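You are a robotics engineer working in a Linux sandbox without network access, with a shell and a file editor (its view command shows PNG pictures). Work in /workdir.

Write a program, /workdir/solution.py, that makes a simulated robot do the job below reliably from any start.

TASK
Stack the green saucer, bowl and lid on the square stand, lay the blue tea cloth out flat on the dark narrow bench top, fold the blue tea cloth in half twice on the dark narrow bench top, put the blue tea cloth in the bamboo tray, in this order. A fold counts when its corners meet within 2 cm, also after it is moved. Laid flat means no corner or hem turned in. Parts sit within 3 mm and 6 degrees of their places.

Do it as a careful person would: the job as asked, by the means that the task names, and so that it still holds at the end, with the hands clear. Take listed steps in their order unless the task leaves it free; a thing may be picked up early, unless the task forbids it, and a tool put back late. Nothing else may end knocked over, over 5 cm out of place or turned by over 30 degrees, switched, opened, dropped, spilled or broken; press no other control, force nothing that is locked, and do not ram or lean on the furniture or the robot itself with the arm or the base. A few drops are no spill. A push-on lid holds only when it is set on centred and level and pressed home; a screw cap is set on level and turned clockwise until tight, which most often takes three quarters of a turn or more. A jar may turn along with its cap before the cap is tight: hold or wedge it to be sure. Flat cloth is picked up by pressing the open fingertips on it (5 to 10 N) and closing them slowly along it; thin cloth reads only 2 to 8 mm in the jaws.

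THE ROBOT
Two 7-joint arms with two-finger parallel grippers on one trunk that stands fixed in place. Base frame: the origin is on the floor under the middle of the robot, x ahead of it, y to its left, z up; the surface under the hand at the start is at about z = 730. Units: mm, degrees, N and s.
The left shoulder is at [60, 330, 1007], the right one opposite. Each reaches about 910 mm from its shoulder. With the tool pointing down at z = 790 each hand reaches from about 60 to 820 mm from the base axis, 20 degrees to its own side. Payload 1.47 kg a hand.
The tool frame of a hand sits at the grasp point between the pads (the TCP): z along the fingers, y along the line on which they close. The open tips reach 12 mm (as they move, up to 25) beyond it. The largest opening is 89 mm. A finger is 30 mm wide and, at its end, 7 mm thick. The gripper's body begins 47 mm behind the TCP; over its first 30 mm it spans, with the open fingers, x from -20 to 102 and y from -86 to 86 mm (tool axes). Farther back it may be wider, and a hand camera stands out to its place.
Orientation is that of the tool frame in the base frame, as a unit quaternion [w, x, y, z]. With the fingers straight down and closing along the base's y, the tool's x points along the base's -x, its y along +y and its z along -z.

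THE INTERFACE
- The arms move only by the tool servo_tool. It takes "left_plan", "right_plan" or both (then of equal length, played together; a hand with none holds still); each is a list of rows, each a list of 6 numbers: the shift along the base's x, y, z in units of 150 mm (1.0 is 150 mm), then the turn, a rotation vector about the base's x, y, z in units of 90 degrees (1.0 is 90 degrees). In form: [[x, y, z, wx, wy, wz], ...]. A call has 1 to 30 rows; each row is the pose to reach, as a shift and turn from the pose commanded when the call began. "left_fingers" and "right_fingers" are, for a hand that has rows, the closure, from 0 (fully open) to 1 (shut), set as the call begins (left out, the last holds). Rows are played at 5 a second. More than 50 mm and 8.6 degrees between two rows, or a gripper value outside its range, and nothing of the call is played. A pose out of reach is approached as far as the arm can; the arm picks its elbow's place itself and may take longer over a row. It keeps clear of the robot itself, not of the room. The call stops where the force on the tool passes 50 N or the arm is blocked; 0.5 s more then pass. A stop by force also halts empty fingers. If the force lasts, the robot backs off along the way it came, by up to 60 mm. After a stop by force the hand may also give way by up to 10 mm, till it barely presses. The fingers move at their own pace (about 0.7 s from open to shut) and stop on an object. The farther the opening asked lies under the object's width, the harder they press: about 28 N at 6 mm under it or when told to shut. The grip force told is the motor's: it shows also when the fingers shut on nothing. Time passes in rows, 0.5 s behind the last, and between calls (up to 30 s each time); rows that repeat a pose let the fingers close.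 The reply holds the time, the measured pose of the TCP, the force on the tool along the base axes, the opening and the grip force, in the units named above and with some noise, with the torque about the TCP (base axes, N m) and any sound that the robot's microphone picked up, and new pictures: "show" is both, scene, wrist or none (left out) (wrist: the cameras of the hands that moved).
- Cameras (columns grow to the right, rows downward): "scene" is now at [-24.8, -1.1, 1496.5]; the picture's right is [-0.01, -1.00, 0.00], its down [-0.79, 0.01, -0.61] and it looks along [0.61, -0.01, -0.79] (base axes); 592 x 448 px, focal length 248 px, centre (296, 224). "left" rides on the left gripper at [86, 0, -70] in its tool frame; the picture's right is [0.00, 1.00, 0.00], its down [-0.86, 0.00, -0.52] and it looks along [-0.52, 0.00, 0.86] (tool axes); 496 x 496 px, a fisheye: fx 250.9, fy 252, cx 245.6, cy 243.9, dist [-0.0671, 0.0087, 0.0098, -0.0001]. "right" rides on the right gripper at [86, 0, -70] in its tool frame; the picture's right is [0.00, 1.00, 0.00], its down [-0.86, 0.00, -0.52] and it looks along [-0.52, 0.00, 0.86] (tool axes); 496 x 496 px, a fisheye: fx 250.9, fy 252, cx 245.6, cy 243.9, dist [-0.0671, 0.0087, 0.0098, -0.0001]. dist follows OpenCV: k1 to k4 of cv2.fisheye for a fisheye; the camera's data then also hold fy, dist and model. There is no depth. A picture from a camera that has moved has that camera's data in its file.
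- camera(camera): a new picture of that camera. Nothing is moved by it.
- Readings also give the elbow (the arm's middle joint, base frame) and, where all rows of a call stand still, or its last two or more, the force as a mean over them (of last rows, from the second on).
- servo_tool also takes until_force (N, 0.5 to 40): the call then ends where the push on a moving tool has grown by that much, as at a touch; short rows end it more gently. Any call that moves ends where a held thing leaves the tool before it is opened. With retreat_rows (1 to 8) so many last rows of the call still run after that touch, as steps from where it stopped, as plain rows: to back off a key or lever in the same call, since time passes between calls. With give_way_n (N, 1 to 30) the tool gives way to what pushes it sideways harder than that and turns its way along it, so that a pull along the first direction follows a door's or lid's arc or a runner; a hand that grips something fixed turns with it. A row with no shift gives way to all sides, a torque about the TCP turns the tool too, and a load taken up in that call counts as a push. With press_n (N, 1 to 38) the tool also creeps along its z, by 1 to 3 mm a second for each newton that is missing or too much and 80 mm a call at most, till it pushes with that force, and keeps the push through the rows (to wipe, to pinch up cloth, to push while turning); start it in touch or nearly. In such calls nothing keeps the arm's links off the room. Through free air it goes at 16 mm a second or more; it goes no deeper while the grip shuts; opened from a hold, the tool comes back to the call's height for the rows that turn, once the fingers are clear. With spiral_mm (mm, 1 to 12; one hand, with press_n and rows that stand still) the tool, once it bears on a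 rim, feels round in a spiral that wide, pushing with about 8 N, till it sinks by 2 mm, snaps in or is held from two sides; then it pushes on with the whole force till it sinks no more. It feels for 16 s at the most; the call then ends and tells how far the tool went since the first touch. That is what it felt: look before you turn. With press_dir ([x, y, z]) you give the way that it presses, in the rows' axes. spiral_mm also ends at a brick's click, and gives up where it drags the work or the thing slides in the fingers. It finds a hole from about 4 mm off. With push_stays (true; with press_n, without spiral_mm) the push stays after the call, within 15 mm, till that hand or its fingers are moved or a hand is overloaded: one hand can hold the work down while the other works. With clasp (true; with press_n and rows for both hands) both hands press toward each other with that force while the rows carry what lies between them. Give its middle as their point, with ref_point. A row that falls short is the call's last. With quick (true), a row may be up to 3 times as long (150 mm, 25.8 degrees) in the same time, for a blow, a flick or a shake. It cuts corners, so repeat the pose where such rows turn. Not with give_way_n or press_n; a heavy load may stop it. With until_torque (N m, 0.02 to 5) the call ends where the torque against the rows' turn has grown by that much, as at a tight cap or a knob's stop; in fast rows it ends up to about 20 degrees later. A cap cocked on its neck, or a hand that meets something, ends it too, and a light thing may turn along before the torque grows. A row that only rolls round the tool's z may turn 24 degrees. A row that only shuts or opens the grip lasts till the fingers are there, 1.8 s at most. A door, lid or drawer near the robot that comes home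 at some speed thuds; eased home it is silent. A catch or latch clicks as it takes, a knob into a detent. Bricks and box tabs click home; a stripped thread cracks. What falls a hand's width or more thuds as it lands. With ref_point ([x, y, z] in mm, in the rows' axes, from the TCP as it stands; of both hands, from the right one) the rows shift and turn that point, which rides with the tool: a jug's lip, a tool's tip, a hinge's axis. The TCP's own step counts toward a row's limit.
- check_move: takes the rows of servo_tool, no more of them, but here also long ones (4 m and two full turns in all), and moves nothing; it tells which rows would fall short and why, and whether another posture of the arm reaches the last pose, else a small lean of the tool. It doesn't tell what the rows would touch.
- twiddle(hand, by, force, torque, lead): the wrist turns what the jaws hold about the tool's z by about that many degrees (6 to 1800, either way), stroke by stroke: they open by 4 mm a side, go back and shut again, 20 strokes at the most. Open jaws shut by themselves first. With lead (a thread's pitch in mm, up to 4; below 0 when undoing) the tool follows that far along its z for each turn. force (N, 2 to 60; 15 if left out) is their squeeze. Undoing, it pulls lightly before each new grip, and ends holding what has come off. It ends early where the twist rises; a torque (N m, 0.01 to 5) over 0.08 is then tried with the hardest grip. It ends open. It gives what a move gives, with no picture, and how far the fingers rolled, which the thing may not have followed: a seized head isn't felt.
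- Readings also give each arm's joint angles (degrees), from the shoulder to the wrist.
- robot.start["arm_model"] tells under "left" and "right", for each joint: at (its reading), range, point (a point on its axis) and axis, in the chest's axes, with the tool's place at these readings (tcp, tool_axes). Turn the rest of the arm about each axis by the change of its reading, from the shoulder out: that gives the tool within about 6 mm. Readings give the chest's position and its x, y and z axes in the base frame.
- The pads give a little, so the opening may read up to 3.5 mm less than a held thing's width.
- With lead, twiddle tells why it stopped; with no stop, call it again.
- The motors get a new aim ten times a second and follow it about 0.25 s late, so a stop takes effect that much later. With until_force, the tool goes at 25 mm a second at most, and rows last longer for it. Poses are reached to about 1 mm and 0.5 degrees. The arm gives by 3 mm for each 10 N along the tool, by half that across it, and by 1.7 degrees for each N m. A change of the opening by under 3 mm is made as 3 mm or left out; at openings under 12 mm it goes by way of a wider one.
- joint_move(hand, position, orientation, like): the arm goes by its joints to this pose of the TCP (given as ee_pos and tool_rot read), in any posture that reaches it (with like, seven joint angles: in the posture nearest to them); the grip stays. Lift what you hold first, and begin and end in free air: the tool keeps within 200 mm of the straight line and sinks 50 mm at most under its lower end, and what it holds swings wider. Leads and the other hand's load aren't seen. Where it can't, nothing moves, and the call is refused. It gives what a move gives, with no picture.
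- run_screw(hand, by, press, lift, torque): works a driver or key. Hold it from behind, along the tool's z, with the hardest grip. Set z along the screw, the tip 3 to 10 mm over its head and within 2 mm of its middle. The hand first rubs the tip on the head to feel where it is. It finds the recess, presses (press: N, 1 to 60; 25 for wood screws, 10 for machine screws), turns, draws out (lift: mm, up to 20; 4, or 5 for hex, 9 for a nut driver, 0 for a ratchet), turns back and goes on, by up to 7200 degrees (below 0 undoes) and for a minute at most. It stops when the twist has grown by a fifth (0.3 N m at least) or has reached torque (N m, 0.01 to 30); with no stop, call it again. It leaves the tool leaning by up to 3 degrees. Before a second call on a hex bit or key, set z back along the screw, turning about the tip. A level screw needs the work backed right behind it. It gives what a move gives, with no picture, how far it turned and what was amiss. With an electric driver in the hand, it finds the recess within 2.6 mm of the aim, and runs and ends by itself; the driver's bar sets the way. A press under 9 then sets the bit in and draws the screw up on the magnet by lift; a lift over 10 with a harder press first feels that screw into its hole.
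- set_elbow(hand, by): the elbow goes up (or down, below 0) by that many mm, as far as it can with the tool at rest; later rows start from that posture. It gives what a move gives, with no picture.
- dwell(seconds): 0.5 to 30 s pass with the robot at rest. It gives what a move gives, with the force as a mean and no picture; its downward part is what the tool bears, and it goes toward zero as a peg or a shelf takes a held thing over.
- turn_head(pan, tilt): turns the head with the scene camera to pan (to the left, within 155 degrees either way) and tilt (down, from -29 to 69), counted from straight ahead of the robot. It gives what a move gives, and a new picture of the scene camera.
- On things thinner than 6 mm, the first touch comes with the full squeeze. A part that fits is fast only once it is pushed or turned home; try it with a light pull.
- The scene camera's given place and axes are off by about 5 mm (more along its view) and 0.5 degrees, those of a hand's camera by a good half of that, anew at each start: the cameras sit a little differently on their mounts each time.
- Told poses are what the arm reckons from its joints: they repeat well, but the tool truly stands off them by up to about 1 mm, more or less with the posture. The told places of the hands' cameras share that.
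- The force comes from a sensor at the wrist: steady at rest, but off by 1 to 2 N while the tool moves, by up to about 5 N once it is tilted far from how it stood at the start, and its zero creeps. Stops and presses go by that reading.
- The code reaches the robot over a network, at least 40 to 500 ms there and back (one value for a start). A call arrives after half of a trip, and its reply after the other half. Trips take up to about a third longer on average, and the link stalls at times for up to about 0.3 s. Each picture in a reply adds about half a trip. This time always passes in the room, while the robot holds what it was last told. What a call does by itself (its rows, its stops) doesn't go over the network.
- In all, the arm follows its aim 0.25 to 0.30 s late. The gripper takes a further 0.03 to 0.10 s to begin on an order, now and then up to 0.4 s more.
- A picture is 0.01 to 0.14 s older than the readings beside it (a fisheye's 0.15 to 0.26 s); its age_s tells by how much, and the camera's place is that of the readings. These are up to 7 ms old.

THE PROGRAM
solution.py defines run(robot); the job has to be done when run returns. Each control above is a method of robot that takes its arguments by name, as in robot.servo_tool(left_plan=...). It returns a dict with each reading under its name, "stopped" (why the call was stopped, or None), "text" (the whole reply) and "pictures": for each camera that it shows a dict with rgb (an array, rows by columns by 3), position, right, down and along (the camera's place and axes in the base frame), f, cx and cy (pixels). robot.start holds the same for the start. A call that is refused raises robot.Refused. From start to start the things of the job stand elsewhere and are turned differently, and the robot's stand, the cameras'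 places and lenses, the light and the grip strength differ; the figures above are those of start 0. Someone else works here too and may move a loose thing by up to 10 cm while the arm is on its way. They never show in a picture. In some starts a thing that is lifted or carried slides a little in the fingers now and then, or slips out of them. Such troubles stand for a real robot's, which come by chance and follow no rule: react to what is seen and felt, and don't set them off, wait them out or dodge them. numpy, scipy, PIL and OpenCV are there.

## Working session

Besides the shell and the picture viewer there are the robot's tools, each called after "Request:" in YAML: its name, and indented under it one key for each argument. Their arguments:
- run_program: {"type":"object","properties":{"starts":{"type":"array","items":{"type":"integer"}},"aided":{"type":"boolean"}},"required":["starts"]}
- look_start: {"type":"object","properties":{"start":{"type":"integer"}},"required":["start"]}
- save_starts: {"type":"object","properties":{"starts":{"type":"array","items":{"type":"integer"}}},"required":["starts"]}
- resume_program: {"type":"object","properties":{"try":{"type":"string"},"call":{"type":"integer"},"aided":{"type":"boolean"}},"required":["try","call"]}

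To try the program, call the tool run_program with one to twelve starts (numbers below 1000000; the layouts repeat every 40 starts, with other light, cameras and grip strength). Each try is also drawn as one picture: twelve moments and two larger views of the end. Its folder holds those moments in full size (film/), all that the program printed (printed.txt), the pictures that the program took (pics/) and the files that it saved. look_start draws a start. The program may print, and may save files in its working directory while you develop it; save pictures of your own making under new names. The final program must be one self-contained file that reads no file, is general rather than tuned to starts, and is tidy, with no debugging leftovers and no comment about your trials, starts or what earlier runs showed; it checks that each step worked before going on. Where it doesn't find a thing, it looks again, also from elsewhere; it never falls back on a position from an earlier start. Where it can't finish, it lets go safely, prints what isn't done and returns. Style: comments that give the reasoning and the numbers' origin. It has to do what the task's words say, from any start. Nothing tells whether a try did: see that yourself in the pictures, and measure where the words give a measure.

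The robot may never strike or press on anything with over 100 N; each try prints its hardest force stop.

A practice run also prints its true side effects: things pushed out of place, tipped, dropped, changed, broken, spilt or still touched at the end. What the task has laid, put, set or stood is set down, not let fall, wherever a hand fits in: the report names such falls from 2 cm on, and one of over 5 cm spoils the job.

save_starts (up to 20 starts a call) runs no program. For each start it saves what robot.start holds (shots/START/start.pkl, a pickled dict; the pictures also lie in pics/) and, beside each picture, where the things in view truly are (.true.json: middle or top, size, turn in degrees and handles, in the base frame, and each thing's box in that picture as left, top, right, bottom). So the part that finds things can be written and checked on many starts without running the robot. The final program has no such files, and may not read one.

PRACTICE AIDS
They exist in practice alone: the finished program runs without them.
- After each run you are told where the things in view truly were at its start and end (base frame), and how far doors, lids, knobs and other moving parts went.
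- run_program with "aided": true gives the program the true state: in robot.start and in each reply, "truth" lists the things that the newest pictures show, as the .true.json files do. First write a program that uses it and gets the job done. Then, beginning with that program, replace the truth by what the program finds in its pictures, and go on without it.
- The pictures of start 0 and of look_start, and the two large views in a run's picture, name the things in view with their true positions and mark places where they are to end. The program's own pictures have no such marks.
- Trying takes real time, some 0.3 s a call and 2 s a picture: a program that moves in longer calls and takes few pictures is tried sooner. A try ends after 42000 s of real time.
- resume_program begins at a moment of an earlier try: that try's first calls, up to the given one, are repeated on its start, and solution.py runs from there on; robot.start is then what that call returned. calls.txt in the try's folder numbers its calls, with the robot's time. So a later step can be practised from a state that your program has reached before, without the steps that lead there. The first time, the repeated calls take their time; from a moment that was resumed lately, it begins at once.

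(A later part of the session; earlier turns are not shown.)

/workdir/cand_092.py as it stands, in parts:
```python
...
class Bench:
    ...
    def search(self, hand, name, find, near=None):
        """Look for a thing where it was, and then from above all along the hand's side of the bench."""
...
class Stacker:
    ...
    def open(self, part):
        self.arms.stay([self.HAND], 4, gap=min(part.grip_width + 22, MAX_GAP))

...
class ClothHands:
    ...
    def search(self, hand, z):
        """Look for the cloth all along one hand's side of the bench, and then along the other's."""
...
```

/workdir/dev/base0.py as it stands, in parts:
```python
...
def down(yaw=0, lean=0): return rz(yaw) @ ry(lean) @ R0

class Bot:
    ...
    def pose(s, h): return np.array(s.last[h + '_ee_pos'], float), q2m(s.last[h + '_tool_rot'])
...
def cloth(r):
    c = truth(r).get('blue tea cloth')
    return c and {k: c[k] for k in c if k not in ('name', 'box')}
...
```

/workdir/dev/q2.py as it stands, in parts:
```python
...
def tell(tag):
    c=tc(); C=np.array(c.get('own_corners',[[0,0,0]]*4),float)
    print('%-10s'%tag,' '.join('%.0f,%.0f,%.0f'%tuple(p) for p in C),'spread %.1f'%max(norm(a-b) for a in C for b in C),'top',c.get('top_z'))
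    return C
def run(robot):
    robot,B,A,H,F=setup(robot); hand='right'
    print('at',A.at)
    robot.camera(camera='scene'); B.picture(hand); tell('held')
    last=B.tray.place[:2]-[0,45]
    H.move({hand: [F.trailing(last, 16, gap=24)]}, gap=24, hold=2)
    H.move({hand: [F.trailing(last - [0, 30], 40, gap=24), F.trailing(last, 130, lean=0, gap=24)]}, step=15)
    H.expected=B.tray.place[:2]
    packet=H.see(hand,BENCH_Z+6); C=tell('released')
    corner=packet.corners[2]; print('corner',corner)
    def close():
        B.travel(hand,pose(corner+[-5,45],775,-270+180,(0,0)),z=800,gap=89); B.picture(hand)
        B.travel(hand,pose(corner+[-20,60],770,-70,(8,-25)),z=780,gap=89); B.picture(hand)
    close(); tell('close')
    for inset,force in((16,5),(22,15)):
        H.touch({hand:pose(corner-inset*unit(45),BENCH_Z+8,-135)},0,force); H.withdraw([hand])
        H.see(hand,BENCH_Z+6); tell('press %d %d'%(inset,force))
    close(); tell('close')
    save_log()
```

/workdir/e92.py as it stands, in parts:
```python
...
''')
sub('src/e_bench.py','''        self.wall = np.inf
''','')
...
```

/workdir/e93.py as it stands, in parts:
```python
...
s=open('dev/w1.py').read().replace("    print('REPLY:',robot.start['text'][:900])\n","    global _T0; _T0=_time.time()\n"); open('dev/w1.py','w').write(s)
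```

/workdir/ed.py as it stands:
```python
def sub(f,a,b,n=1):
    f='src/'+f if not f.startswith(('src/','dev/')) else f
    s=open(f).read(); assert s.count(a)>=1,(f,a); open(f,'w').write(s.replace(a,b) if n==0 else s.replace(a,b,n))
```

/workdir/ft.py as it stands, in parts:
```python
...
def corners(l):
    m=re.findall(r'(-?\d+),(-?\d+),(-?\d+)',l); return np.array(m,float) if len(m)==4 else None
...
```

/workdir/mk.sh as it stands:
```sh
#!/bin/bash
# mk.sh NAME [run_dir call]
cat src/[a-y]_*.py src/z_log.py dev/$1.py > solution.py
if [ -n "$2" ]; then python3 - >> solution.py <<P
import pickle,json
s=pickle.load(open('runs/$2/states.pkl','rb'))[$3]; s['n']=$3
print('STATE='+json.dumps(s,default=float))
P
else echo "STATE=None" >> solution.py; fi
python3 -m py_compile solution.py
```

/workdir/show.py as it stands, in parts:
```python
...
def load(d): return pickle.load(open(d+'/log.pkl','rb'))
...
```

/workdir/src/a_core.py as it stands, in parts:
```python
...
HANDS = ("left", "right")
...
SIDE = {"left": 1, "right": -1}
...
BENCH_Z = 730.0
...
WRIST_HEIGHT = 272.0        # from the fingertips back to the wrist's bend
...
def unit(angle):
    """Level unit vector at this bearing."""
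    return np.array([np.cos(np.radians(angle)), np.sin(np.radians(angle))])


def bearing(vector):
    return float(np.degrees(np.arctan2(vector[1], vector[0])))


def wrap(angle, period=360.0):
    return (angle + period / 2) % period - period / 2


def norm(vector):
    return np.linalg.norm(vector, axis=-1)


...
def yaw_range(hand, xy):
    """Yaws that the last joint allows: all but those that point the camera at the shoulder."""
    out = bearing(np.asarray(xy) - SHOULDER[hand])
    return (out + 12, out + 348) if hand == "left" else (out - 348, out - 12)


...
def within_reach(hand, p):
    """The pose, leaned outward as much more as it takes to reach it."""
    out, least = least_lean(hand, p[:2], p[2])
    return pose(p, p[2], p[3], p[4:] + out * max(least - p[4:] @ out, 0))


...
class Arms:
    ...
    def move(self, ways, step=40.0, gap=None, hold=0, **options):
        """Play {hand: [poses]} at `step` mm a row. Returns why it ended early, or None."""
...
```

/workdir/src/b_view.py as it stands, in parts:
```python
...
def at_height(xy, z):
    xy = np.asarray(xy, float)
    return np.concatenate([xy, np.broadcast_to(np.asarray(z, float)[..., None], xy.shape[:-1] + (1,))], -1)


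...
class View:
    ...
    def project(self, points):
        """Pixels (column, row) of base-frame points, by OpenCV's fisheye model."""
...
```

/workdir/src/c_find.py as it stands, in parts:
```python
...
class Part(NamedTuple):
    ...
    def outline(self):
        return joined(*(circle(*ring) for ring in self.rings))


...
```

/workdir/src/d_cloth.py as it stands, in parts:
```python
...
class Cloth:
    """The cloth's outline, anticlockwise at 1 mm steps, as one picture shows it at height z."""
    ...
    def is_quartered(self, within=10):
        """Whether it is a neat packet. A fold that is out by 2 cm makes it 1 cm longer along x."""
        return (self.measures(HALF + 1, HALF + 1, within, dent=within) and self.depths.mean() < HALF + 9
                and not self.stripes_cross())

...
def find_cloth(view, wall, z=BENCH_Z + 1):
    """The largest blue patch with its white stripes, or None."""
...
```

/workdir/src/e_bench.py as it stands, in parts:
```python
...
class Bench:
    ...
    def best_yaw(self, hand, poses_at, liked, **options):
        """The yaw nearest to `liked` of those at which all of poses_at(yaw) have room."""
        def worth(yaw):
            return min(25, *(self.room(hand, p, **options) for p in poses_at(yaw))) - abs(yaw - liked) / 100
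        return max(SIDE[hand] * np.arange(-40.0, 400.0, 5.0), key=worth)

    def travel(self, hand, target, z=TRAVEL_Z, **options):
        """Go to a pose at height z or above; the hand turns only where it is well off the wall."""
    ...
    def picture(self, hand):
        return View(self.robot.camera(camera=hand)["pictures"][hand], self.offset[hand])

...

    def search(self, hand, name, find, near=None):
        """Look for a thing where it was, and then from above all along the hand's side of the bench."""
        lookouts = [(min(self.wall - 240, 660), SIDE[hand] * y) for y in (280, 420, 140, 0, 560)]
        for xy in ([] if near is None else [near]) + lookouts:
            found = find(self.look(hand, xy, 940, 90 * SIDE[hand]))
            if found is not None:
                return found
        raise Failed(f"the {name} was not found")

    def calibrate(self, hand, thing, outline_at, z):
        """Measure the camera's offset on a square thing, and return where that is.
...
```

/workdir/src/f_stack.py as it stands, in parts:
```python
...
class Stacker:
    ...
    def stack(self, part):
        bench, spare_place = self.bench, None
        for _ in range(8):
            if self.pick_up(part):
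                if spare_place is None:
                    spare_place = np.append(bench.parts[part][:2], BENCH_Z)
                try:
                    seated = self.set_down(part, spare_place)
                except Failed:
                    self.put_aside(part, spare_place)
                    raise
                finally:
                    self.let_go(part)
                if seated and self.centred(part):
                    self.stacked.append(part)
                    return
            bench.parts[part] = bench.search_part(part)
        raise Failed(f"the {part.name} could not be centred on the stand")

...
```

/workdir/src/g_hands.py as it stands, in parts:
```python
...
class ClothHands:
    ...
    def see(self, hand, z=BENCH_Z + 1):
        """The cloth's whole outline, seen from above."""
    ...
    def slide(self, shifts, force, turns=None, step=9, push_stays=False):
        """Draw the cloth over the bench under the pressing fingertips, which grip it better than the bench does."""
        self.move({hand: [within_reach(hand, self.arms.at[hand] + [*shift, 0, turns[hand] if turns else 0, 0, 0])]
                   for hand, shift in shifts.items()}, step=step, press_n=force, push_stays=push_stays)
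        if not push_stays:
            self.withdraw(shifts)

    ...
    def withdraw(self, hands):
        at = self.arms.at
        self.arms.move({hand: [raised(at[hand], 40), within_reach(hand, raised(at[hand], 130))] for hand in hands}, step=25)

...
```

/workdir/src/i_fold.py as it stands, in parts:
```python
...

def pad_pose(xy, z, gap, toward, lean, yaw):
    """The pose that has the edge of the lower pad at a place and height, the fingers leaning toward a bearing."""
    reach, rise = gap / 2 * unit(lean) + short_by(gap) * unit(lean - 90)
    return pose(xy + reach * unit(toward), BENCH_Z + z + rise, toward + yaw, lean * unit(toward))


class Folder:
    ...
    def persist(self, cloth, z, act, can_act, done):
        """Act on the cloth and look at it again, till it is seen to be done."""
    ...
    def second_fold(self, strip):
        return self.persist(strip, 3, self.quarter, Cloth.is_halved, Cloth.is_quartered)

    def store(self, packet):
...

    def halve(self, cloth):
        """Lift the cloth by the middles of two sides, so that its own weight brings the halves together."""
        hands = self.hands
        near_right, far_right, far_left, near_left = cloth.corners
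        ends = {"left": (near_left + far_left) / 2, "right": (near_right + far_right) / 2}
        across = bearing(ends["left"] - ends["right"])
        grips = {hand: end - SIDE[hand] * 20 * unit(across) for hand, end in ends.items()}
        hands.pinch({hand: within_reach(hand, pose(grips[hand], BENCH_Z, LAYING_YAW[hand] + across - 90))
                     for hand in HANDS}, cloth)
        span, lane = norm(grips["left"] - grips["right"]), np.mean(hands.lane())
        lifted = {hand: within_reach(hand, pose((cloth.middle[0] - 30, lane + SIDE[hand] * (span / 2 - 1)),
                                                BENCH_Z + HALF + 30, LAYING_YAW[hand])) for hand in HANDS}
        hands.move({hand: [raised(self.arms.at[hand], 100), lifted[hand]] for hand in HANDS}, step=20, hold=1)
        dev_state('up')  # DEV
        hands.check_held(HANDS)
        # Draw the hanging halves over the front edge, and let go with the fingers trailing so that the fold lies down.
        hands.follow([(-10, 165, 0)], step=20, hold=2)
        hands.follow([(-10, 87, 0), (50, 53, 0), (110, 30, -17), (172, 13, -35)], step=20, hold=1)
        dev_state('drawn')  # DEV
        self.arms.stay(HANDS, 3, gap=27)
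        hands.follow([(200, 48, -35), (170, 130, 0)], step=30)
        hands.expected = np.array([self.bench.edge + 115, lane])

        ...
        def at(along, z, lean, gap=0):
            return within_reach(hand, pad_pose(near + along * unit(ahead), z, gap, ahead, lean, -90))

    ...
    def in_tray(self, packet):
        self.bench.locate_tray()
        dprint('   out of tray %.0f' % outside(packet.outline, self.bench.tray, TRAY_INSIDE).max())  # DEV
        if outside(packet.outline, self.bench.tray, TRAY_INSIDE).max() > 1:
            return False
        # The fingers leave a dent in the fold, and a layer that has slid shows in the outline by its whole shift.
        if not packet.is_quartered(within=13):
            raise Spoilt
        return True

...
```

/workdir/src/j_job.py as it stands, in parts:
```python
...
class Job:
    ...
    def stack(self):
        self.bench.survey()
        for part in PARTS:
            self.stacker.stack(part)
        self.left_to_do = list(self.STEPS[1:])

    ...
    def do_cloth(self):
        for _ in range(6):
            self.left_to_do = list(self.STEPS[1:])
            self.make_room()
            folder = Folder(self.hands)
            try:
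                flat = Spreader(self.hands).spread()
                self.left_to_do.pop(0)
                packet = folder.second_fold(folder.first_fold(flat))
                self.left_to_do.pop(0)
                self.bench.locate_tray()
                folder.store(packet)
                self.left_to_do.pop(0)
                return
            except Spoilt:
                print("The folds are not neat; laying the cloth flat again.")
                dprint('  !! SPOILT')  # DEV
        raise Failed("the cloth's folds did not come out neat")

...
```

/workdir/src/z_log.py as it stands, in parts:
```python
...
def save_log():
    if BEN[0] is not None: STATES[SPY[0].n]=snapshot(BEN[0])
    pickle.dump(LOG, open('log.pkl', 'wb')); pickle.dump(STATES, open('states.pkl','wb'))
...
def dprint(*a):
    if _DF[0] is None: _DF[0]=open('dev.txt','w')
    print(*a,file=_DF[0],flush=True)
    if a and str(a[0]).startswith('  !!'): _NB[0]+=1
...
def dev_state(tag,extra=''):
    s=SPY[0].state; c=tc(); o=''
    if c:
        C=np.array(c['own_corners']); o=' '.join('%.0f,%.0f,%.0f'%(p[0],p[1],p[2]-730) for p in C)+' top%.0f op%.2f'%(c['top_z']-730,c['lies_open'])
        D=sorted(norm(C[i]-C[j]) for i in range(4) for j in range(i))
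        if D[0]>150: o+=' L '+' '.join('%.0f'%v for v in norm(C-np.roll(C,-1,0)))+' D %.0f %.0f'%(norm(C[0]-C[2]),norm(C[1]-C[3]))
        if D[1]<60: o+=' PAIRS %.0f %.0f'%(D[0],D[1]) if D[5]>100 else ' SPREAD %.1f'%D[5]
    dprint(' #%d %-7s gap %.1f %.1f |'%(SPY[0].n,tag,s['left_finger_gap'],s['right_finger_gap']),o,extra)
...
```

View /workdir/v/q2a.png

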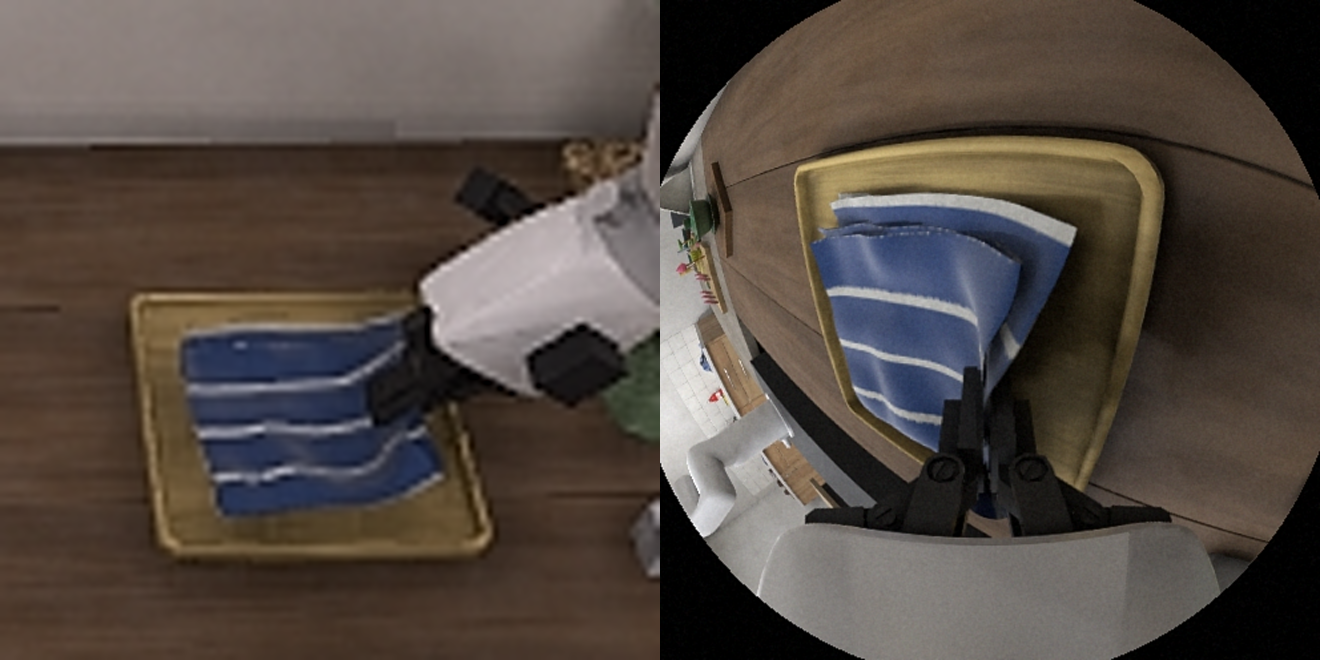

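Request:
resume_program:
  try: "094_start8005"
  call: 1004
  aided: true

```text
start 8005: the program ran to its end; ended at 2854 s after 28 calls; force stops 0; side effects: none; picture: runs/097_start8005/film.png
truly, at the start (base frame, mm): square brewing stand middle [564.0, 241.0, 737.0], turned 133.0 degrees; green saucer middle [523.0, 413.0, 739.0], turned -14.0 degrees; brewing bowl middle [396.0, 399.0, 753.0], turned -38.0 degrees; brewing bowl lid middle [372.0, 276.0, 743.0], turned -160.0 degrees; blue tea cloth middle [547.0, -3.0, 748.0], its own corners [[526.0, -46.0, 733.0], [513.0, 74.0, 731.0], [614.0, 91.0, 731.0], [568.0, -135.0, 731.0]], 35% lying open; dark narrow bench top top [524.0, -265.0, 730.0], turned -90.0 degrees; cloth tray top [500.0, -255.0, 735.0], turned -90.0 degrees; bamboo tray middle [500.0, -255.0, 739.0], turned -90.0 degrees
truly, at the end (base frame, mm): square brewing stand middle [564.0, 241.0, 737.0], turned 133.0 degrees; green saucer middle [565.0, 241.0, 748.0], turned -64.0 degrees; brewing bowl middle [565.0, 241.0, 767.0], turned -38.0 degrees; brewing bowl lid middle [565.0, 240.0, 797.0], turned -160.0 degrees; blue tea cloth middle [504.0, -258.0, 739.0], its own corners [[576.0, -196.0, 737.0], [551.0, -188.0, 752.0], [560.0, -188.0, 746.0], [572.0, -195.0, 742.0]], 28% lying open; dark narrow bench top top [524.0, -265.0, 730.0], turned -90.0 degrees; cloth tray top [500.0, -255.0, 735.0], turned -90.0 degrees; bamboo tray middle [500.0, -255.0, 739.0], turned -90.0 degrees; lotus bud middle [427.0, 713.0, 796.0], turned -90.0 degrees; small pink petal middle [288.0, 697.0, 769.0], turned 0.0 degrees; small pink petal middle [358.0, 731.0, 769.0], turned 0.0 degrees; small pink petal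 middle [288.0, 765.0, 769.0], turned 0.0 degrees; petal rack middle [353.0, 765.0, 740.0], turned -90.0 degrees; upper lantern storey middle [410.0, -455.0, 750.0], turned -90.0 degrees; small pink petal middle [358.0, 799.0, 769.0], turned 0.0 degrees; brass incense cup middle [503.0, 770.0, 739.0], turned -90.0 degrees
at {'left': array([400. , 500. , 970.1,  90. ,   0. ,   0.2]), 'right': array([ 499.7, -299.4,  746.1, -180. ,    0.1,   34.9])}
held       574,-197,736 550,-187,754 557,-189,748 570,-196,742 spread 31.6 top 774.0
released   574,-197,736 550,-189,755 557,-189,748 570,-196,742 spread 31.6 top 755.0
corner [ 572.1 -177. ]
close      574,-197,736 550,-189,755 557,-189,748 570,-196,742 spread 31.6 top 755.0
press 16 5 574,-197,736 550,-188,753 558,-188,746 570,-196,742 spread 30.8 top 754.0
press 22 15 576,-196,737 551,-188,752 560,-188,746 572,-195,742 spread 30.2 top 753.0
close      576,-196,737 551,-188,752 560,-188,746 572,-195,742 spread 30.2 top 753.0
```

```bash
cd /workdir && cp cand_092.py solution.py && ls runs | tail -1 && ls runs/097*/pics
```

```text
097_start8005
1080_right.json
1080_right.png
1081_scene.json
1081_scene.png
1082_right.json
1082_right.png
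1086_right.json
1086_right.png
1089_right.json
1089_right.png
1091_right.json
1091_right.png
1097_right.json
1097_right.png
1103_right.json
1103_right.png
1106_right.json
1106_right.png
1108_right.json
1108_right.png
```

```bash
cd /workdir && python - <<'E'
import cv2,numpy as np
d='runs/097_start8005/pics/'
def c(n,box):
    a=cv2.imread(d+n+'_right.png'); x,y,s=box; return cv2.resize(a[y:y+s,x:x+s],(520,520),interpolation=cv2.INTER_CUBIC)
cv2.imwrite('v/q2b.png',np.vstack([np.hstack([c('1086',(160,60,180)),c('1089',(80,0,340)),c('1091',(80,0,340))]),np.hstack([c('1103',(160,60,180)),c('1106',(80,0,340)),c('1108',(80,0,340))])]))
E
```

```text
(no output)
```

View /workdir/v/q2b.png

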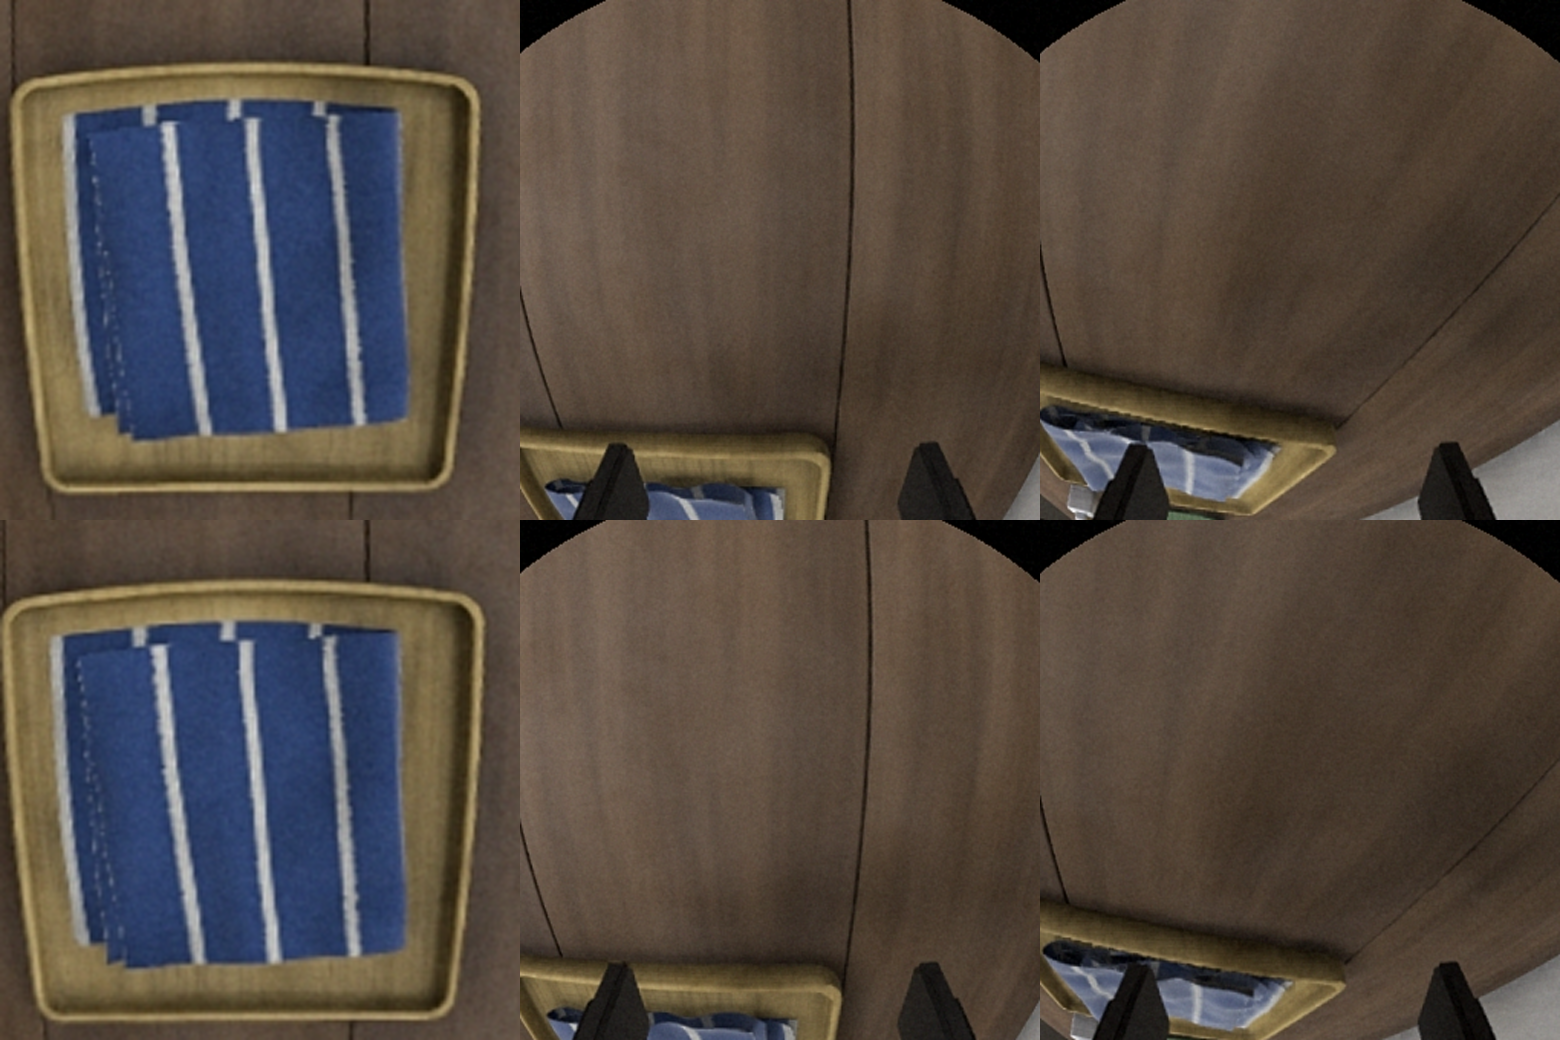

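```bash
cd /workdir && python - <<'E'
import glob,re
for d in sorted(glob.glob('runs/08[0-6]_*')):
    try: T=open(d+'/dev.txt').read().split('\n')
    except: continue
    v=[]
    for l in T:
        m=re.search(r'#\d+ (see|END)\S*\s.*\| (\S+) (\S+) (\S+) (\S+) top.*SPREAD ([\d.]+)',l)
        if m:
            z=[int(g.split(',')[2]) for g in m.groups()[1:5]]
            v.append(('E' if m.group(1)=='END' else '')+'%.0f/%d'%(float(m.group(6)),max(z)-min(z)))
    print(d[5:],' '.join(v))
E
sed -n '/^def bench_points/,/^def /p' cand_092.py; sed -n '/^def crossing/,/^def /p' cand_092.py;  grep -n "TRAY_" cand_092.py | head -5
```

```text
080_start0 52/13 52/12 49/7 E49/7
080_start11 11/3 10/3 14/4 E14/4
080_start12 13/9 13/9 13/9 17/9 16/9 16/9 16/9 16/9 16/9 15/9 E15/9
080_start2 8/5 8/5 8/5 E8/5
080_start27 6/4 5/4 5/4 5/2 E5/2
080_start32 5/3 4/3 5/3 8/2 E8/2
080_start35 7/3 6/3 6/3 8/4 E8/4
080_start41 38/11 E38/11
080_start43 22/16 22/15 28/8 E28/8
080_start54 9/3 9/2 31/3 30/3 29/3 29/3 29/3 E29/3
080_start6 
080_start9 9/2 9/3 9/2 10/2 E10/2
081_start13 10/4 10/4 10/4 8/4 E8/4
081_start15 10/5 10/5 10/5 11/6 E11/6
081_start16 11/4 10/4 11/4 13/4 E13/4
081_start18 15/3 14/3 15/3 11/3 E11/3
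081_start19 8/2 9/2 8/2 7/2 E7/2
081_start20 11/2 11/2 11/2 7/3 E7/3
081_start22 22/20 16/14 16/14 15/14 E15/14
081_start40 12/9 12/9 12/9 7/5 E7/5
081_start6 10/8 10/8 10/8 10/9 E10/9
081_start81 13/10 11/8 11/8 12/8 E12/8
081_start83 10/2 11/2 11/2 7/2 E7/2
081_start94 14/1 15/1 14/1 61/1 E61/1
082_start23 6/3 6/3 6/3 8/3 E8/3
082_start24 6/4 8/5 8/5 10/2 E10/2
082_start25 12/4 13/4 13/4 13/10 E13/10
082_start26 9/9 8/8 8/8 26/2 26/2 25/2 54/0 8/3 8/4 8/4 E22/3
082_start27 12/2 12/2 12/2 8/2 E8/2
082_start29 16/1 16/1 16/1 14/10 E14/10
082_start30 
082_start31 11/10 12/10 12/10 11/4 E11/4
082_start33 13/2 13/2 13/2 8/2 E8/2
082_start34 9/3 8/3 8/3 11/3 E11/3
082_start35 17/2 18/2 17/2 36/10 36/10 36/10 29/9 38/10 57/11
082_start94 14/1 14/1 14/1 16/10 E16/10
085_start240 8/3 9/3 9/3 14/3 14/3 4/3 4/3 4/3 10/1 E10/1
085_start244 96/8 96/8 96/8 11/9 E11/9
085_start245 8/3 7/3 7/3 11/3 E11/3
085_start249 32/9 32/9 41/6 38/6 49/4 41/3 9/2 8/2 9/2 12/0 E12/0
085_start250 16/4 16/4 17/4 10/3 E10/3
085_start251 9/6 8/5 8/5 11/6 E11/6
085_start280 5/3 4/3 5/3 15/2 E15/2
085_start284 6/3 6/3 6/3 12/4 E12/4
085_start285 10/3 10/3 10/3 8/1 E8/1
085_start289 6/3 6/3 6/3 13/6 E13/6
085_start290 16/3 16/3 17/3 12/4 E12/4
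085_start291 14/6 14/6 13/6 18/4 E18/4
086_start321 11/10 10/10 11/11 15/13 E15/13
086_start322 5/3 5/3 5/3 9/3 E9/3
086_start323 6/4 6/4 7/4 12/1 E12/1
086_start326 28/23 29/23 29/23 14/10 E14/10
086_start333 5/3 8/4 7/3 14/3 E14/3
086_start335 9/5 9/4 9/4 12/3 E12/3
086_start364 11/10 11/10 11/10 15/11 E15/11
086_start367 8/4 8/4 8/4 15/2 E15/2
086_start368 12/8 10/6 11/6 12/7 E12/7
086_start372 4/3 5/3 4/3 8/2 E8/2
086_start374 3/3 3/3 4/3 8/7 E8/7
086_start395 16/11 17/11 16/11 11/2 E11/2
def bench_points(view, wall, z, step):
    """A grid at height z under the camera, and which of its points are over the bench and in view."""
    points = at_height(grid((wall - BENCH_DEPTH / 2, view.place[1]), 320, step), z)
    return points, view.sees(points) & (np.abs(points[..., 0] - wall + BENCH_DEPTH / 2) < BENCH_DEPTH / 2)


def blobs(mask, points, least, most):
def crossing(a, b):
    return a[0] + a[1] * np.linalg.lstsq(np.column_stack([a[1], -b[1]]), b[0] - a[0], rcond=None)[0][0]


class Corner(NamedTuple):
    """A tip of the cloth's outline."""
    place: np.ndarray
    sides: np.ndarray   # directions of the two sides, away from the tip: onward round the outline, and back
    arc: float          # how far round the outline it lies
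    likeness: float     # to a real corner, from 0 to 1; a fold can make a tip too
    crossed: int        # the side on which the stripes end
    striped: bool       # whether a stripe runs along the other side


class Cloth:
    """The cloth's outline, anticlockwise at 1 mm steps, as one picture shows it at height z."""

    def __init__(self, view, outline, z, whole):
        self.view, self.outline, self.z, self.whole = view, outline, z, whole
        self.middle = (outline.min(0) + outline.max(0)) / 2
        self.corners, self.dent = self.four_sides()
        near_right, far_right, far_left, near_left = self.corners
        self.depths = norm(np.array([far_left - near_left, far_right - near_right]))
        self.widths = norm(np.array([near_left - near_right, far_left - far_right]))
        self.diagonals = norm(self.corners[:2] - self.corners[2:])
        self.yaw = bearing(far_left + far_right - near_left - near_right)

    def four_sides(self):
        """The four-sided figure that fits the outline, anticlockwise from its near right corner; and the
        farthest that it is from the outline, which a corner or a piece of hem turned in makes large."""
        centre, _, yaw = cv2.minAreaRect(self.outline.astype(np.float32))
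        axes = unit(wrap(yaw, 90) + np.array([0, 90])).T
        own = (self.outline - centre) @ axes.T
        own /= np.abs(own).max(0)
        lines = []
        for axis, way in ((0, -1), (1, -1), (0, 1), (1, 1)):
            run = self.outline[(way * own[:, axis] > np.abs(own[:, 1 - axis])) & (np.abs(own[:, 1 - axis]) < 0.8)]
            if len(run) < 20:
                return centre + 50 * unit(np.arange(225, 585, 90)).T, np.inf
            lines.append(line_through(run))
        corners = np.array([crossing(lines[i], lines[(i + 1) % 4]) for i in range(4)])
        border = np.linspace(corners, np.roll(corners, 1, 0), 30).reshape(-1, 1, 2)
        return corners, norm(border - self.outline).min(1).max()

    def cuts(self):
        """How far the outline falls short of each corner."""
        return norm(self.corners[:, None] - self.outline).min(1)

    def measures(self, depth, width, within, dent):
        """Whether it is a rectangle of this size along x and y."""
        return (self.whole and self.dent < dent and np.ptp(self.diagonals) < 2.5 * within
                and np.abs([self.depths - depth, self.widths - width]).max() < within)

    def flaws(self):
        """All the millimetres by which it differs from a flat square."""
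        return np.abs([self.depths - FLAT, self.widths - FLAT]).sum() + np.ptp(self.diagonals) + self.dent

    def lies_open(self):
        """Whether it is about flat, but for a pleat along y."""
        return self.dent < 18 and np.abs(self.widths - FLAT).max() < 16 and abs(self.yaw) < 20 and self.depths.min() > 170

    def is_flat(self, dent=9.5):
        """A crease dents the outline by up to 9 mm; a corner or a hem can't be turned in by so little."""
        return self.measures(FLAT, FLAT, 8, dent)

    def is_halved(self):
        """Whether it is a neat strip, along y or along x. What overhangs the front edge is not in the outline."""
        across, along = sorted((self.depths, self.widths), key=np.mean)
        return (self.whole and self.dent < 14 and np.ptp(self.diagonals) < 25 and np.abs(along - FULL + 10).max() < 26
                and abs(across.mean() - HALF - 3) < 9 and np.ptp(across) < 20)

    def is_packet(self):
        """Whether it is still folded twice, though it may overhang the front edge, and askew."""
        return self.measures(HALF - 8, HALF + 4, within=30, dent=14)

    def is_quartered(self, within=10):
        """Whether it is a neat packet. A fold that is out by 2 cm makes it 1 cm longer along x."""
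        return (self.measures(HALF + 1, HALF + 1, within, dent=within) and self.depths.mean() < HALF + 9
                and not self.stripes_cross())

    def stripes_cross(self):
        """Whether some stripes run across the others, as on a corner that has flapped back within the outline."""
        def between(a, b):
            return np.linspace(a, b, 141)[14:-14]   # near the rim, the hems of the lower layers show

        near_right, far_right, far_left, near_left = self.corners
        points = at_height(between(between(near_right, far_right), between(near_left, far_left)), self.z)
        slopes = np.reshape(np.gradient(self.view.sample(self.view.rgb[..., 1], points)), (2, -1))
        along, across = np.linalg.eigvalsh(np.cov(slopes))
        return along > 0.05 * across    # grain and slight waves make up to 0.03

    def inside(self, xy):
        """How far a point lies inside the outline."""
        return cv2.pointPolygonTest(self.outline.astype(np.float32), tuple(map(float, xy)), True)

    def shows_in(self, view):
        """Whether another picture has the cloth where this one has it."""
        along = np.gradient(self.outline, axis=0)
        inward = along[:, ::-1] * [-1, 1]
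        agree = []
        for way in (1, -1):
            points = at_height(self.outline + 12 * way * inward, self.z)
            points = points[view.sees(points)]
            agree += list((view.sample(view.warm, points) < 0.12) == (way > 0))
        return len(agree) < 40 or np.mean(agree) > 0.8

    def tips(self):
        """The outline's tips, each compared with the stripes of a real corner."""
        count = len(self.outline)
        onward, back = (np.roll(self.outline, shift, 0) - self.outline for shift in (-16, 16))
        angle = np.degrees(np.angle((back @ [1, 1j]) / (onward @ [1, 1j]))) % 360
        sharpest = (angle == ndimage.minimum_filter1d(angle, 33, mode="wrap")) & (angle < 150)
        tips = []
        for i in np.flatnonzero(sharpest):
            lines = [line_through(self.outline[(i + way * np.arange(4, 28)) % count]) for way in (1, -1)]
            sides = np.array([side * np.sign(side @ (point - self.outline[i])) for point, side in lines])
            opening = np.degrees(np.arccos(np.clip(sides[0] @ sides[1], -1, 1)))
            if 35 < opening < 140:
                place = crossing(*lines)
                likeness, crossed, striped = max((self.likeness(place, sides, crossed, striped), crossed, striped)
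                                                 for crossed in (0, 1) for striped in (False, True))
                squareness = np.exp(-((opening - 90) / 40) ** 2 - (norm(place - self.outline[i]) / 12) ** 2)
                # A corner that is curled or doubled hides its stripes, but makes a sharper tip than most folds do.
                sharpness = np.interp(opening, (55, 80), (0.4, 0))
                tips.append(Corner(place, sides, i, max(likeness * squareness, sharpness), crossed, striped))
        return tips

    def likeness(self, place, sides, crossed, striped):
        """Correlation of the pattern near a tip with one kind of corner, allowing for some crumpling."""
        u, v = np.meshgrid(np.arange(3.0, 48), np.arange(3.0, 26, 2))
        best = -1.0
        for skew in np.arange(-0.3, 0.31, 0.15):
            points = place + (u + skew * v * u / PITCH)[..., None] * sides[crossed] + v[..., None] * sides[1 - crossed]
            # In green the bench is as dark as the blue, so only a stripe is bright.
            white = self.view.sample(self.view.rgb[..., 1], at_height(points, self.z))
            for second in np.arange(-6, 4.1, 2) + (PITCH + 2.5 if striped else PITCH - 2.5):
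                pattern = np.exp(-((u - second) / 4) ** 2) + striped * np.exp(-((u - 2.5) / 4) ** 2)
                best = max(best, np.corrcoef(white.ravel(), pattern.ravel())[0, 1])
        return best


def find_cloth(view, wall, z=BENCH_Z + 1):
409:TRAY_WIDTH, TRAY_INSIDE, TRAY_HEIGHT = 190.0, 180.0, 18.0
424:    return joined(square(TRAY_WIDTH, yaw, TRAY_HEIGHT), square(TRAY_INSIDE, yaw, TRAY_HEIGHT))
488:    points, free = bench_points(view, wall, BENCH_Z + TRAY_HEIGHT, 2.0)
499:    inner, outer = (square(TRAY_WIDTH + margin, tray.yaw, TRAY_HEIGHT)[0] for margin in (-20, 20))
501:    return all(np.percentile(contrast[side], 25) > 0.2 for side in (outer[:, :2] > TRAY_WIDTH / 2).T)
```

```bash
cd /workdir && cp -r src src_old14 && python - <<'E'
from ed import sub
sub('e_bench.py','''    def search(self, hand, name, find, near=None):''','''    def glance(self, hand, xy, heading):
        """A picture of a place from close by, looking toward a heading and 35 degrees down."""
        def poses_at(yaw):
            return [within_reach(hand, pose(xy - 12 * unit(yaw), BENCH_Z + 60, yaw, 30 * unit(yaw)))]

        # Leaning turns the last joint too, so keep 10 degrees more off its ends.
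        low, high = yaw_range(hand, xy)
        middle = (low + high) / 2
        yaw = self.best_yaw(hand, poses_at, np.clip(middle + wrap(heading - middle), low + 10, high - 10))
        self.travel(hand, poses_at(yaw)[0])
        return self.picture(hand)

    def search(self, hand, name, find, near=None):''')
sub('i_fold.py','''        return self.persist(strip, 3, self.quarter, Cloth.is_halved, Cloth.is_quartered)
''','''        def done(packet):
            return packet.is_quartered() and self.corners_meet(packet, FAR_RIGHT)

        return self.persist(strip, 3, self.quarter, Cloth.is_halved, done)
''')
sub('i_fold.py','''    def halve(self, cloth):''','''    def corners_meet(self, packet, corner):
        """Whether the four tips lie together at this corner. From above, one that curls up looks as if it lay flat.

        Seen at a slant across each of the two open sides, a raised tip shifts outward by its height times the slant."""
        place, out = packet.corners[corner], bearing(packet.corners[corner] - packet.corners[corner - 2])
        for side in (-1, 1):
            view = self.bench.glance(self.HAND, place, out + 45 * side)
            seen, way = find_cloth(view, self.bench.wall, packet.z), unit(out + 20 * side)
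            if seen is None:
                return False
            tips = np.array([cloth.outline[np.argmax(cloth.outline @ way)] for cloth in (packet, seen)])
            cameras = np.array([packet.view.place, view.place])
            slants = (tips - cameras[:, :2]) / (cameras[:, 2:] - packet.z)
            height = (tips[1] - tips[0]) @ way / ((slants[1] - slants[0]) @ way)
            set_back = (place - tips[1] + height * slants[1]) @ unit(out - 45 * side)
            dev_state('tip', 'h %.1f back %.1f = %.1f slant %.2f sees %s' % (height, set_back, np.hypot(height, set_back), norm(slants[1]), view.project(at_height(place, packet.z + 25)).round()))  # DEV
            if LENIENT[0]: continue  # DEV
            if np.hypot(height, set_back) > 19:
                return False
        return True

    def halve(self, cloth):''')
sub('i_fold.py','''        if not packet.is_quartered(within=13):
            raise Spoilt''','''        if not (packet.is_quartered(within=13) and self.corners_meet(packet, FAR_LEFT)):
            raise Spoilt''')
sub('i_fold.py','''def pad_pose(''','''FAR_RIGHT, FAR_LEFT = 1, 2      # among Cloth.corners


def pad_pose(''')
E
echo "LENIENT=[False]" >> src/z_log.py; sed -n 1,12p src/i_fold.py; sed -n '/def pull_apart/,/def swing/p' src/h_spread.py
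python - <<'E'
import pickle
s=pickle.load(open('/workdir/shots/1/start.pkl','rb'))
print([j['range'] for j in s['arm_model']['right']['joints']] if 'joints' in s['arm_model']['right'] else s['arm_model']['right'])
E
```

```text
# ---------------------------------------------------------------- folding and putting away

FAR_RIGHT, FAR_LEFT = 1, 2      # among Cloth.corners


def pad_pose(xy, z, gap, toward, lean, yaw):
    """The pose that has the edge of the lower pad at a place and height, the fingers leaning toward a bearing."""
    reach, rise = gap / 2 * unit(lean) + short_by(gap) * unit(lean - 90)
    return pose(xy + reach * unit(toward), BENCH_Z + z + rise, toward + yaw, lean * unit(toward))

    def pull_apart(self, poses, yaws, length):
        """Press on two tips and draw the hem between them straight, along x or y. That makes room for two pinches."""
        across, centre = (poses["left"] - poses["right"])[:2], (poses["left"] + poses["right"])[:2] / 2
        heading = 90 * round(bearing(across) % 360 / 90) % 360
        along, outward = unit(heading), unit(heading - 90)
        # Neither tip may move toward the rest of the cloth: pushed, it would buckle.
        out = min((centre - self.middle()) @ outward + abs(across @ outward) / 2 + 5, 125)
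        centre = self.middle() + out * outward + [15 * abs(along[0]), 0]
        dprint('  pull', *(p[[0, 1, 3]].round() for p in poses.values()), 'to %.0f' % length)  # DEV
        self.hands.touch(poses, 0, 4)
        half = (length / 2 - self.ALONG - 2) * along
        self.hands.slide({hand: centre + SIDE[hand] * half - p[:2] for hand, p in poses.items()},
                         4, {hand: yaws[hand] + heading - 90 - p[3] for hand, p in poses.items()}, step=6)

    def swing(self, start, yaws):
{'at': [10.89, 3.24, 16.5, 101.55, -0.94, 75.35, -152.39], 'range': [[-175.0, 175.0], [-116.0, 118.0], [-175.0, 175.0], [-3.0, 181.0], [-175.0, 175.0], [-95.0, 178.0], [-175.0, 175.0]], 'point': [[60.0, -330.0, 0.0], [60.0, -330.0, 0.0], [76.3, -326.9, 292.5], [122.8, -302.7, 289.7], [434.4, -141.2, 278.0], [434.4, -141.2, 278.0], [501.7, -106.0, 181.0]], 'axis': [[0.0, 0.0, 1.0], [-0.1889, 0.982, 0.0], [0.0555, 0.0107, 0.9984], [-0.4596, 0.888, 0.0161], [0.8573, 0.4483, -0.253], [-0.4634, 0.8862, 0.0001], [-0.0001, 0.0001, -1.0]], 'slides': [False, False, False, False, False, False, False], 'tcp': [501.7, -106.0, 31.2], 'tool_axes': [[-1.0, 0.0, 0.0001], [0.0, 1.0, 0.0001], [-0.0001, 0.0001, -1.0]]}
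```

```bash
cd /workdir && python - <<'E'
from ed import sub
sub('e_bench.py','''        # Leaning turns the last joint too, so keep 10 degrees more off its ends.
        low, high = yaw_range(hand, xy)
        middle = (low + high) / 2
        yaw = self.best_yaw(hand, poses_at, np.clip(middle + wrap(heading - middle), low + 10, high - 10))
        self.travel(hand, poses_at(yaw)[0])
''','''        middle = np.mean(yaw_range(hand, xy))
        self.travel(hand, poses_at(self.best_yaw(hand, poses_at, middle + wrap(heading - middle)))[0])
''')
sub('h_spread.py','''        half = (length / 2 - self.ALONG - 2) * along
        self.hands.slide({hand: centre + SIDE[hand] * half - p[:2] for hand, p in poses.items()},
                         4, {hand: yaws[hand] + heading - 90 - p[3] for hand, p in poses.items()}, step=6)
''','''        ends = {}
        for hand, p in poses.items():
            shift = centre + SIDE[hand] * (length / 2 - self.ALONG - 2) * along - p[:2]
            # Fingers that trail come upright under their wrist: leaning, the camera is too low to pass over the stack.
            way = unit(bearing(shift))
            righting = way * np.clip(-p[4:] @ way, 0, np.degrees(norm(shift) / WRIST_HEIGHT))
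            ends[hand] = [within_reach(hand, self.arms.at[hand] + [*shift, 0, yaws[hand] + heading - 90 - p[3], *righting])]
        # If one of the tips is the end of a fold, the cloth comes taut long before the hem's length is drawn.
        self.arms.move(ends, step=6, press_n=4, until_force=10)
        dprint('   pulled', self.arms.readings['stopped'], [((self.arms.at[h] - ends[h][0]).round(), self.arms.readings[h + '_contact_force']) for h in HANDS])  # DEV
        self.hands.withdraw(HANDS)
''')
sub('j_job.py','for _ in range(6):','for _ in range(8):')
E
python - <<'E'
s=open('/workdir/dev/q2.py').read()
s=s[:s.index("    corner=packet.corners[2]")]+'''    B.tray=B.calibrate('right',B.tray,tray_outline,900) or B.tray; print(B.offset,B.tray)
    packet=H.see(hand,BENCH_Z+6); tell('again'); print(packet.corners[2],packet.is_quartered(within=13))
    LENIENT[0]=True; F.corners_meet(packet,FAR_LEFT)
    save_log(); print(open('dev.txt').read())
'''
open('/workdir/dev/q3.py','w').write(s)
E
./mk.sh q3
```

```text
(no output)
```

Request:
resume_program:
  try: "094_start8005"
  call: 1004
  aided: true

```text
start 8005: the program ran to its end; ended at 2835 s after 20 calls; force stops 0; side effects: none; picture: runs/098_start8005/film.png
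truly, at the start (base frame, mm): square brewing stand middle [564.0, 241.0, 737.0], turned 133.0 degrees; green saucer middle [523.0, 413.0, 739.0], turned -14.0 degrees; brewing bowl middle [396.0, 399.0, 753.0], turned -38.0 degrees; brewing bowl lid middle [372.0, 276.0, 743.0], turned -160.0 degrees; blue tea cloth middle [547.0, -3.0, 748.0], its own corners [[526.0, -46.0, 733.0], [513.0, 74.0, 731.0], [614.0, 91.0, 731.0], [568.0, -135.0, 731.0]], 35% lying open; dark narrow bench top top [524.0, -265.0, 730.0], turned -90.0 degrees; cloth tray top [500.0, -255.0, 735.0], turned -90.0 degrees; bamboo tray middle [500.0, -255.0, 739.0], turned -90.0 degrees
truly, at the end (base frame, mm): square brewing stand middle [564.0, 241.0, 737.0], turned 133.0 degrees; green saucer middle [565.0, 241.0, 748.0], turned -64.0 degrees; brewing bowl middle [565.0, 241.0, 767.0], turned -38.0 degrees; brewing bowl lid middle [565.0, 240.0, 797.0], turned -160.0 degrees; blue tea cloth middle [502.0, -259.0, 739.0], its own corners [[574.0, -197.0, 736.0], [550.0, -189.0, 755.0], [557.0, -189.0, 748.0], [570.0, -196.0, 742.0]], 28% lying open; dark narrow bench top top [524.0, -265.0, 730.0], turned -90.0 degrees; cloth tray top [500.0, -255.0, 735.0], turned -90.0 degrees; bamboo tray middle [500.0, -255.0, 739.0], turned -90.0 degrees; lotus bud middle [427.0, 713.0, 796.0], turned -90.0 degrees; large lantern roof middle [535.0, -500.0, 753.0], turned -90.0 degrees; upper lantern storey middle [410.0, -455.0, 750.0], turned -90.0 degrees; small pink petal middle [288.0, 697.0, 769.0], turned 0.0 degrees; small pink petal middle [358.0, 731.0, 769.0], turned 0.0 degrees; finished pagoda lantern middle [678.0, -530.0, 869.0], turned -90.0 degrees; small pink petal middle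 [288.0, 765.0, 769.0], turned 0.0 degrees; petal rack middle [353.0, 765.0, 740.0], turned -90.0 degrees
at {'left': array([400. , 500. , 970.1,  90. ,   0. ,   0.2]), 'right': array([ 499.7, -299.4,  746.1, -180. ,    0.1,   34.9])}
held       574,-197,736 550,-187,754 557,-189,748 570,-196,742 spread 31.6 top 774.0
released   574,-197,736 550,-189,755 557,-189,748 570,-196,742 spread 31.6 top 755.0
{'left': array([0., 0., 0.]), 'right': array([ 1.3, -0.8, -6.4])} Square(place=array([ 499.6, -254.9,  730. ]), yaw=0.0)
again      574,-197,736 550,-189,755 557,-189,748 570,-196,742 spread 31.6 top 755.0
[ 572.  -178.8] False
 #6 see     gap 27.2 23.6 | 574,-197,6 550,-189,25 557,-189,18 570,-196,12 top25 op0.28 SPREAD 31.6 | d 146 136 w 145 152 dent 15.2
 #14 see     gap 27.2 23.6 | 574,-197,6 550,-189,25 557,-189,18 570,-196,12 top25 op0.28 SPREAD 31.6 | d 148 138 w 147 154 dent 15.7
 #17 tip     gap 27.2 23.6 | 574,-197,6 550,-189,25 557,-189,18 570,-196,12 top25 op0.28 SPREAD 31.6 h 8.0 back 10.5 = 13.2 slant 1.53 sees [244. 254.]
 #20 tip     gap 27.2 23.6 | 574,-197,6 550,-189,25 557,-189,18 570,-196,12 top25 op0.28 SPREAD 31.6 h 18.5 back 25.7 = 31.7 slant 1.77 sees [244. 254.]
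```

```bash
cd /workdir && cp cand_092.py solution.py && d=$(ls -d runs/* | tail -1) && ls $d/pics && python - <<E
import cv2,numpy as np,glob
f=sorted(glob.glob('$d/pics/*right.png'))[-2:]
cv2.imwrite('v/q3.png',cv2.resize(np.hstack([cv2.imread(x) for x in f]),None,fx=1.5,fy=1.5,interpolation=cv2.INTER_CUBIC))
E
```

```text
1080_right.json
1080_right.png
1081_scene.json
1081_scene.png
1082_right.json
1082_right.png
1086_right.json
1086_right.png
1088_right.json
1088_right.png
1091_right.json
1091_right.png
1094_right.json
1094_right.png
1097_right.json
1097_right.png
1100_right.json
1100_right.png
```

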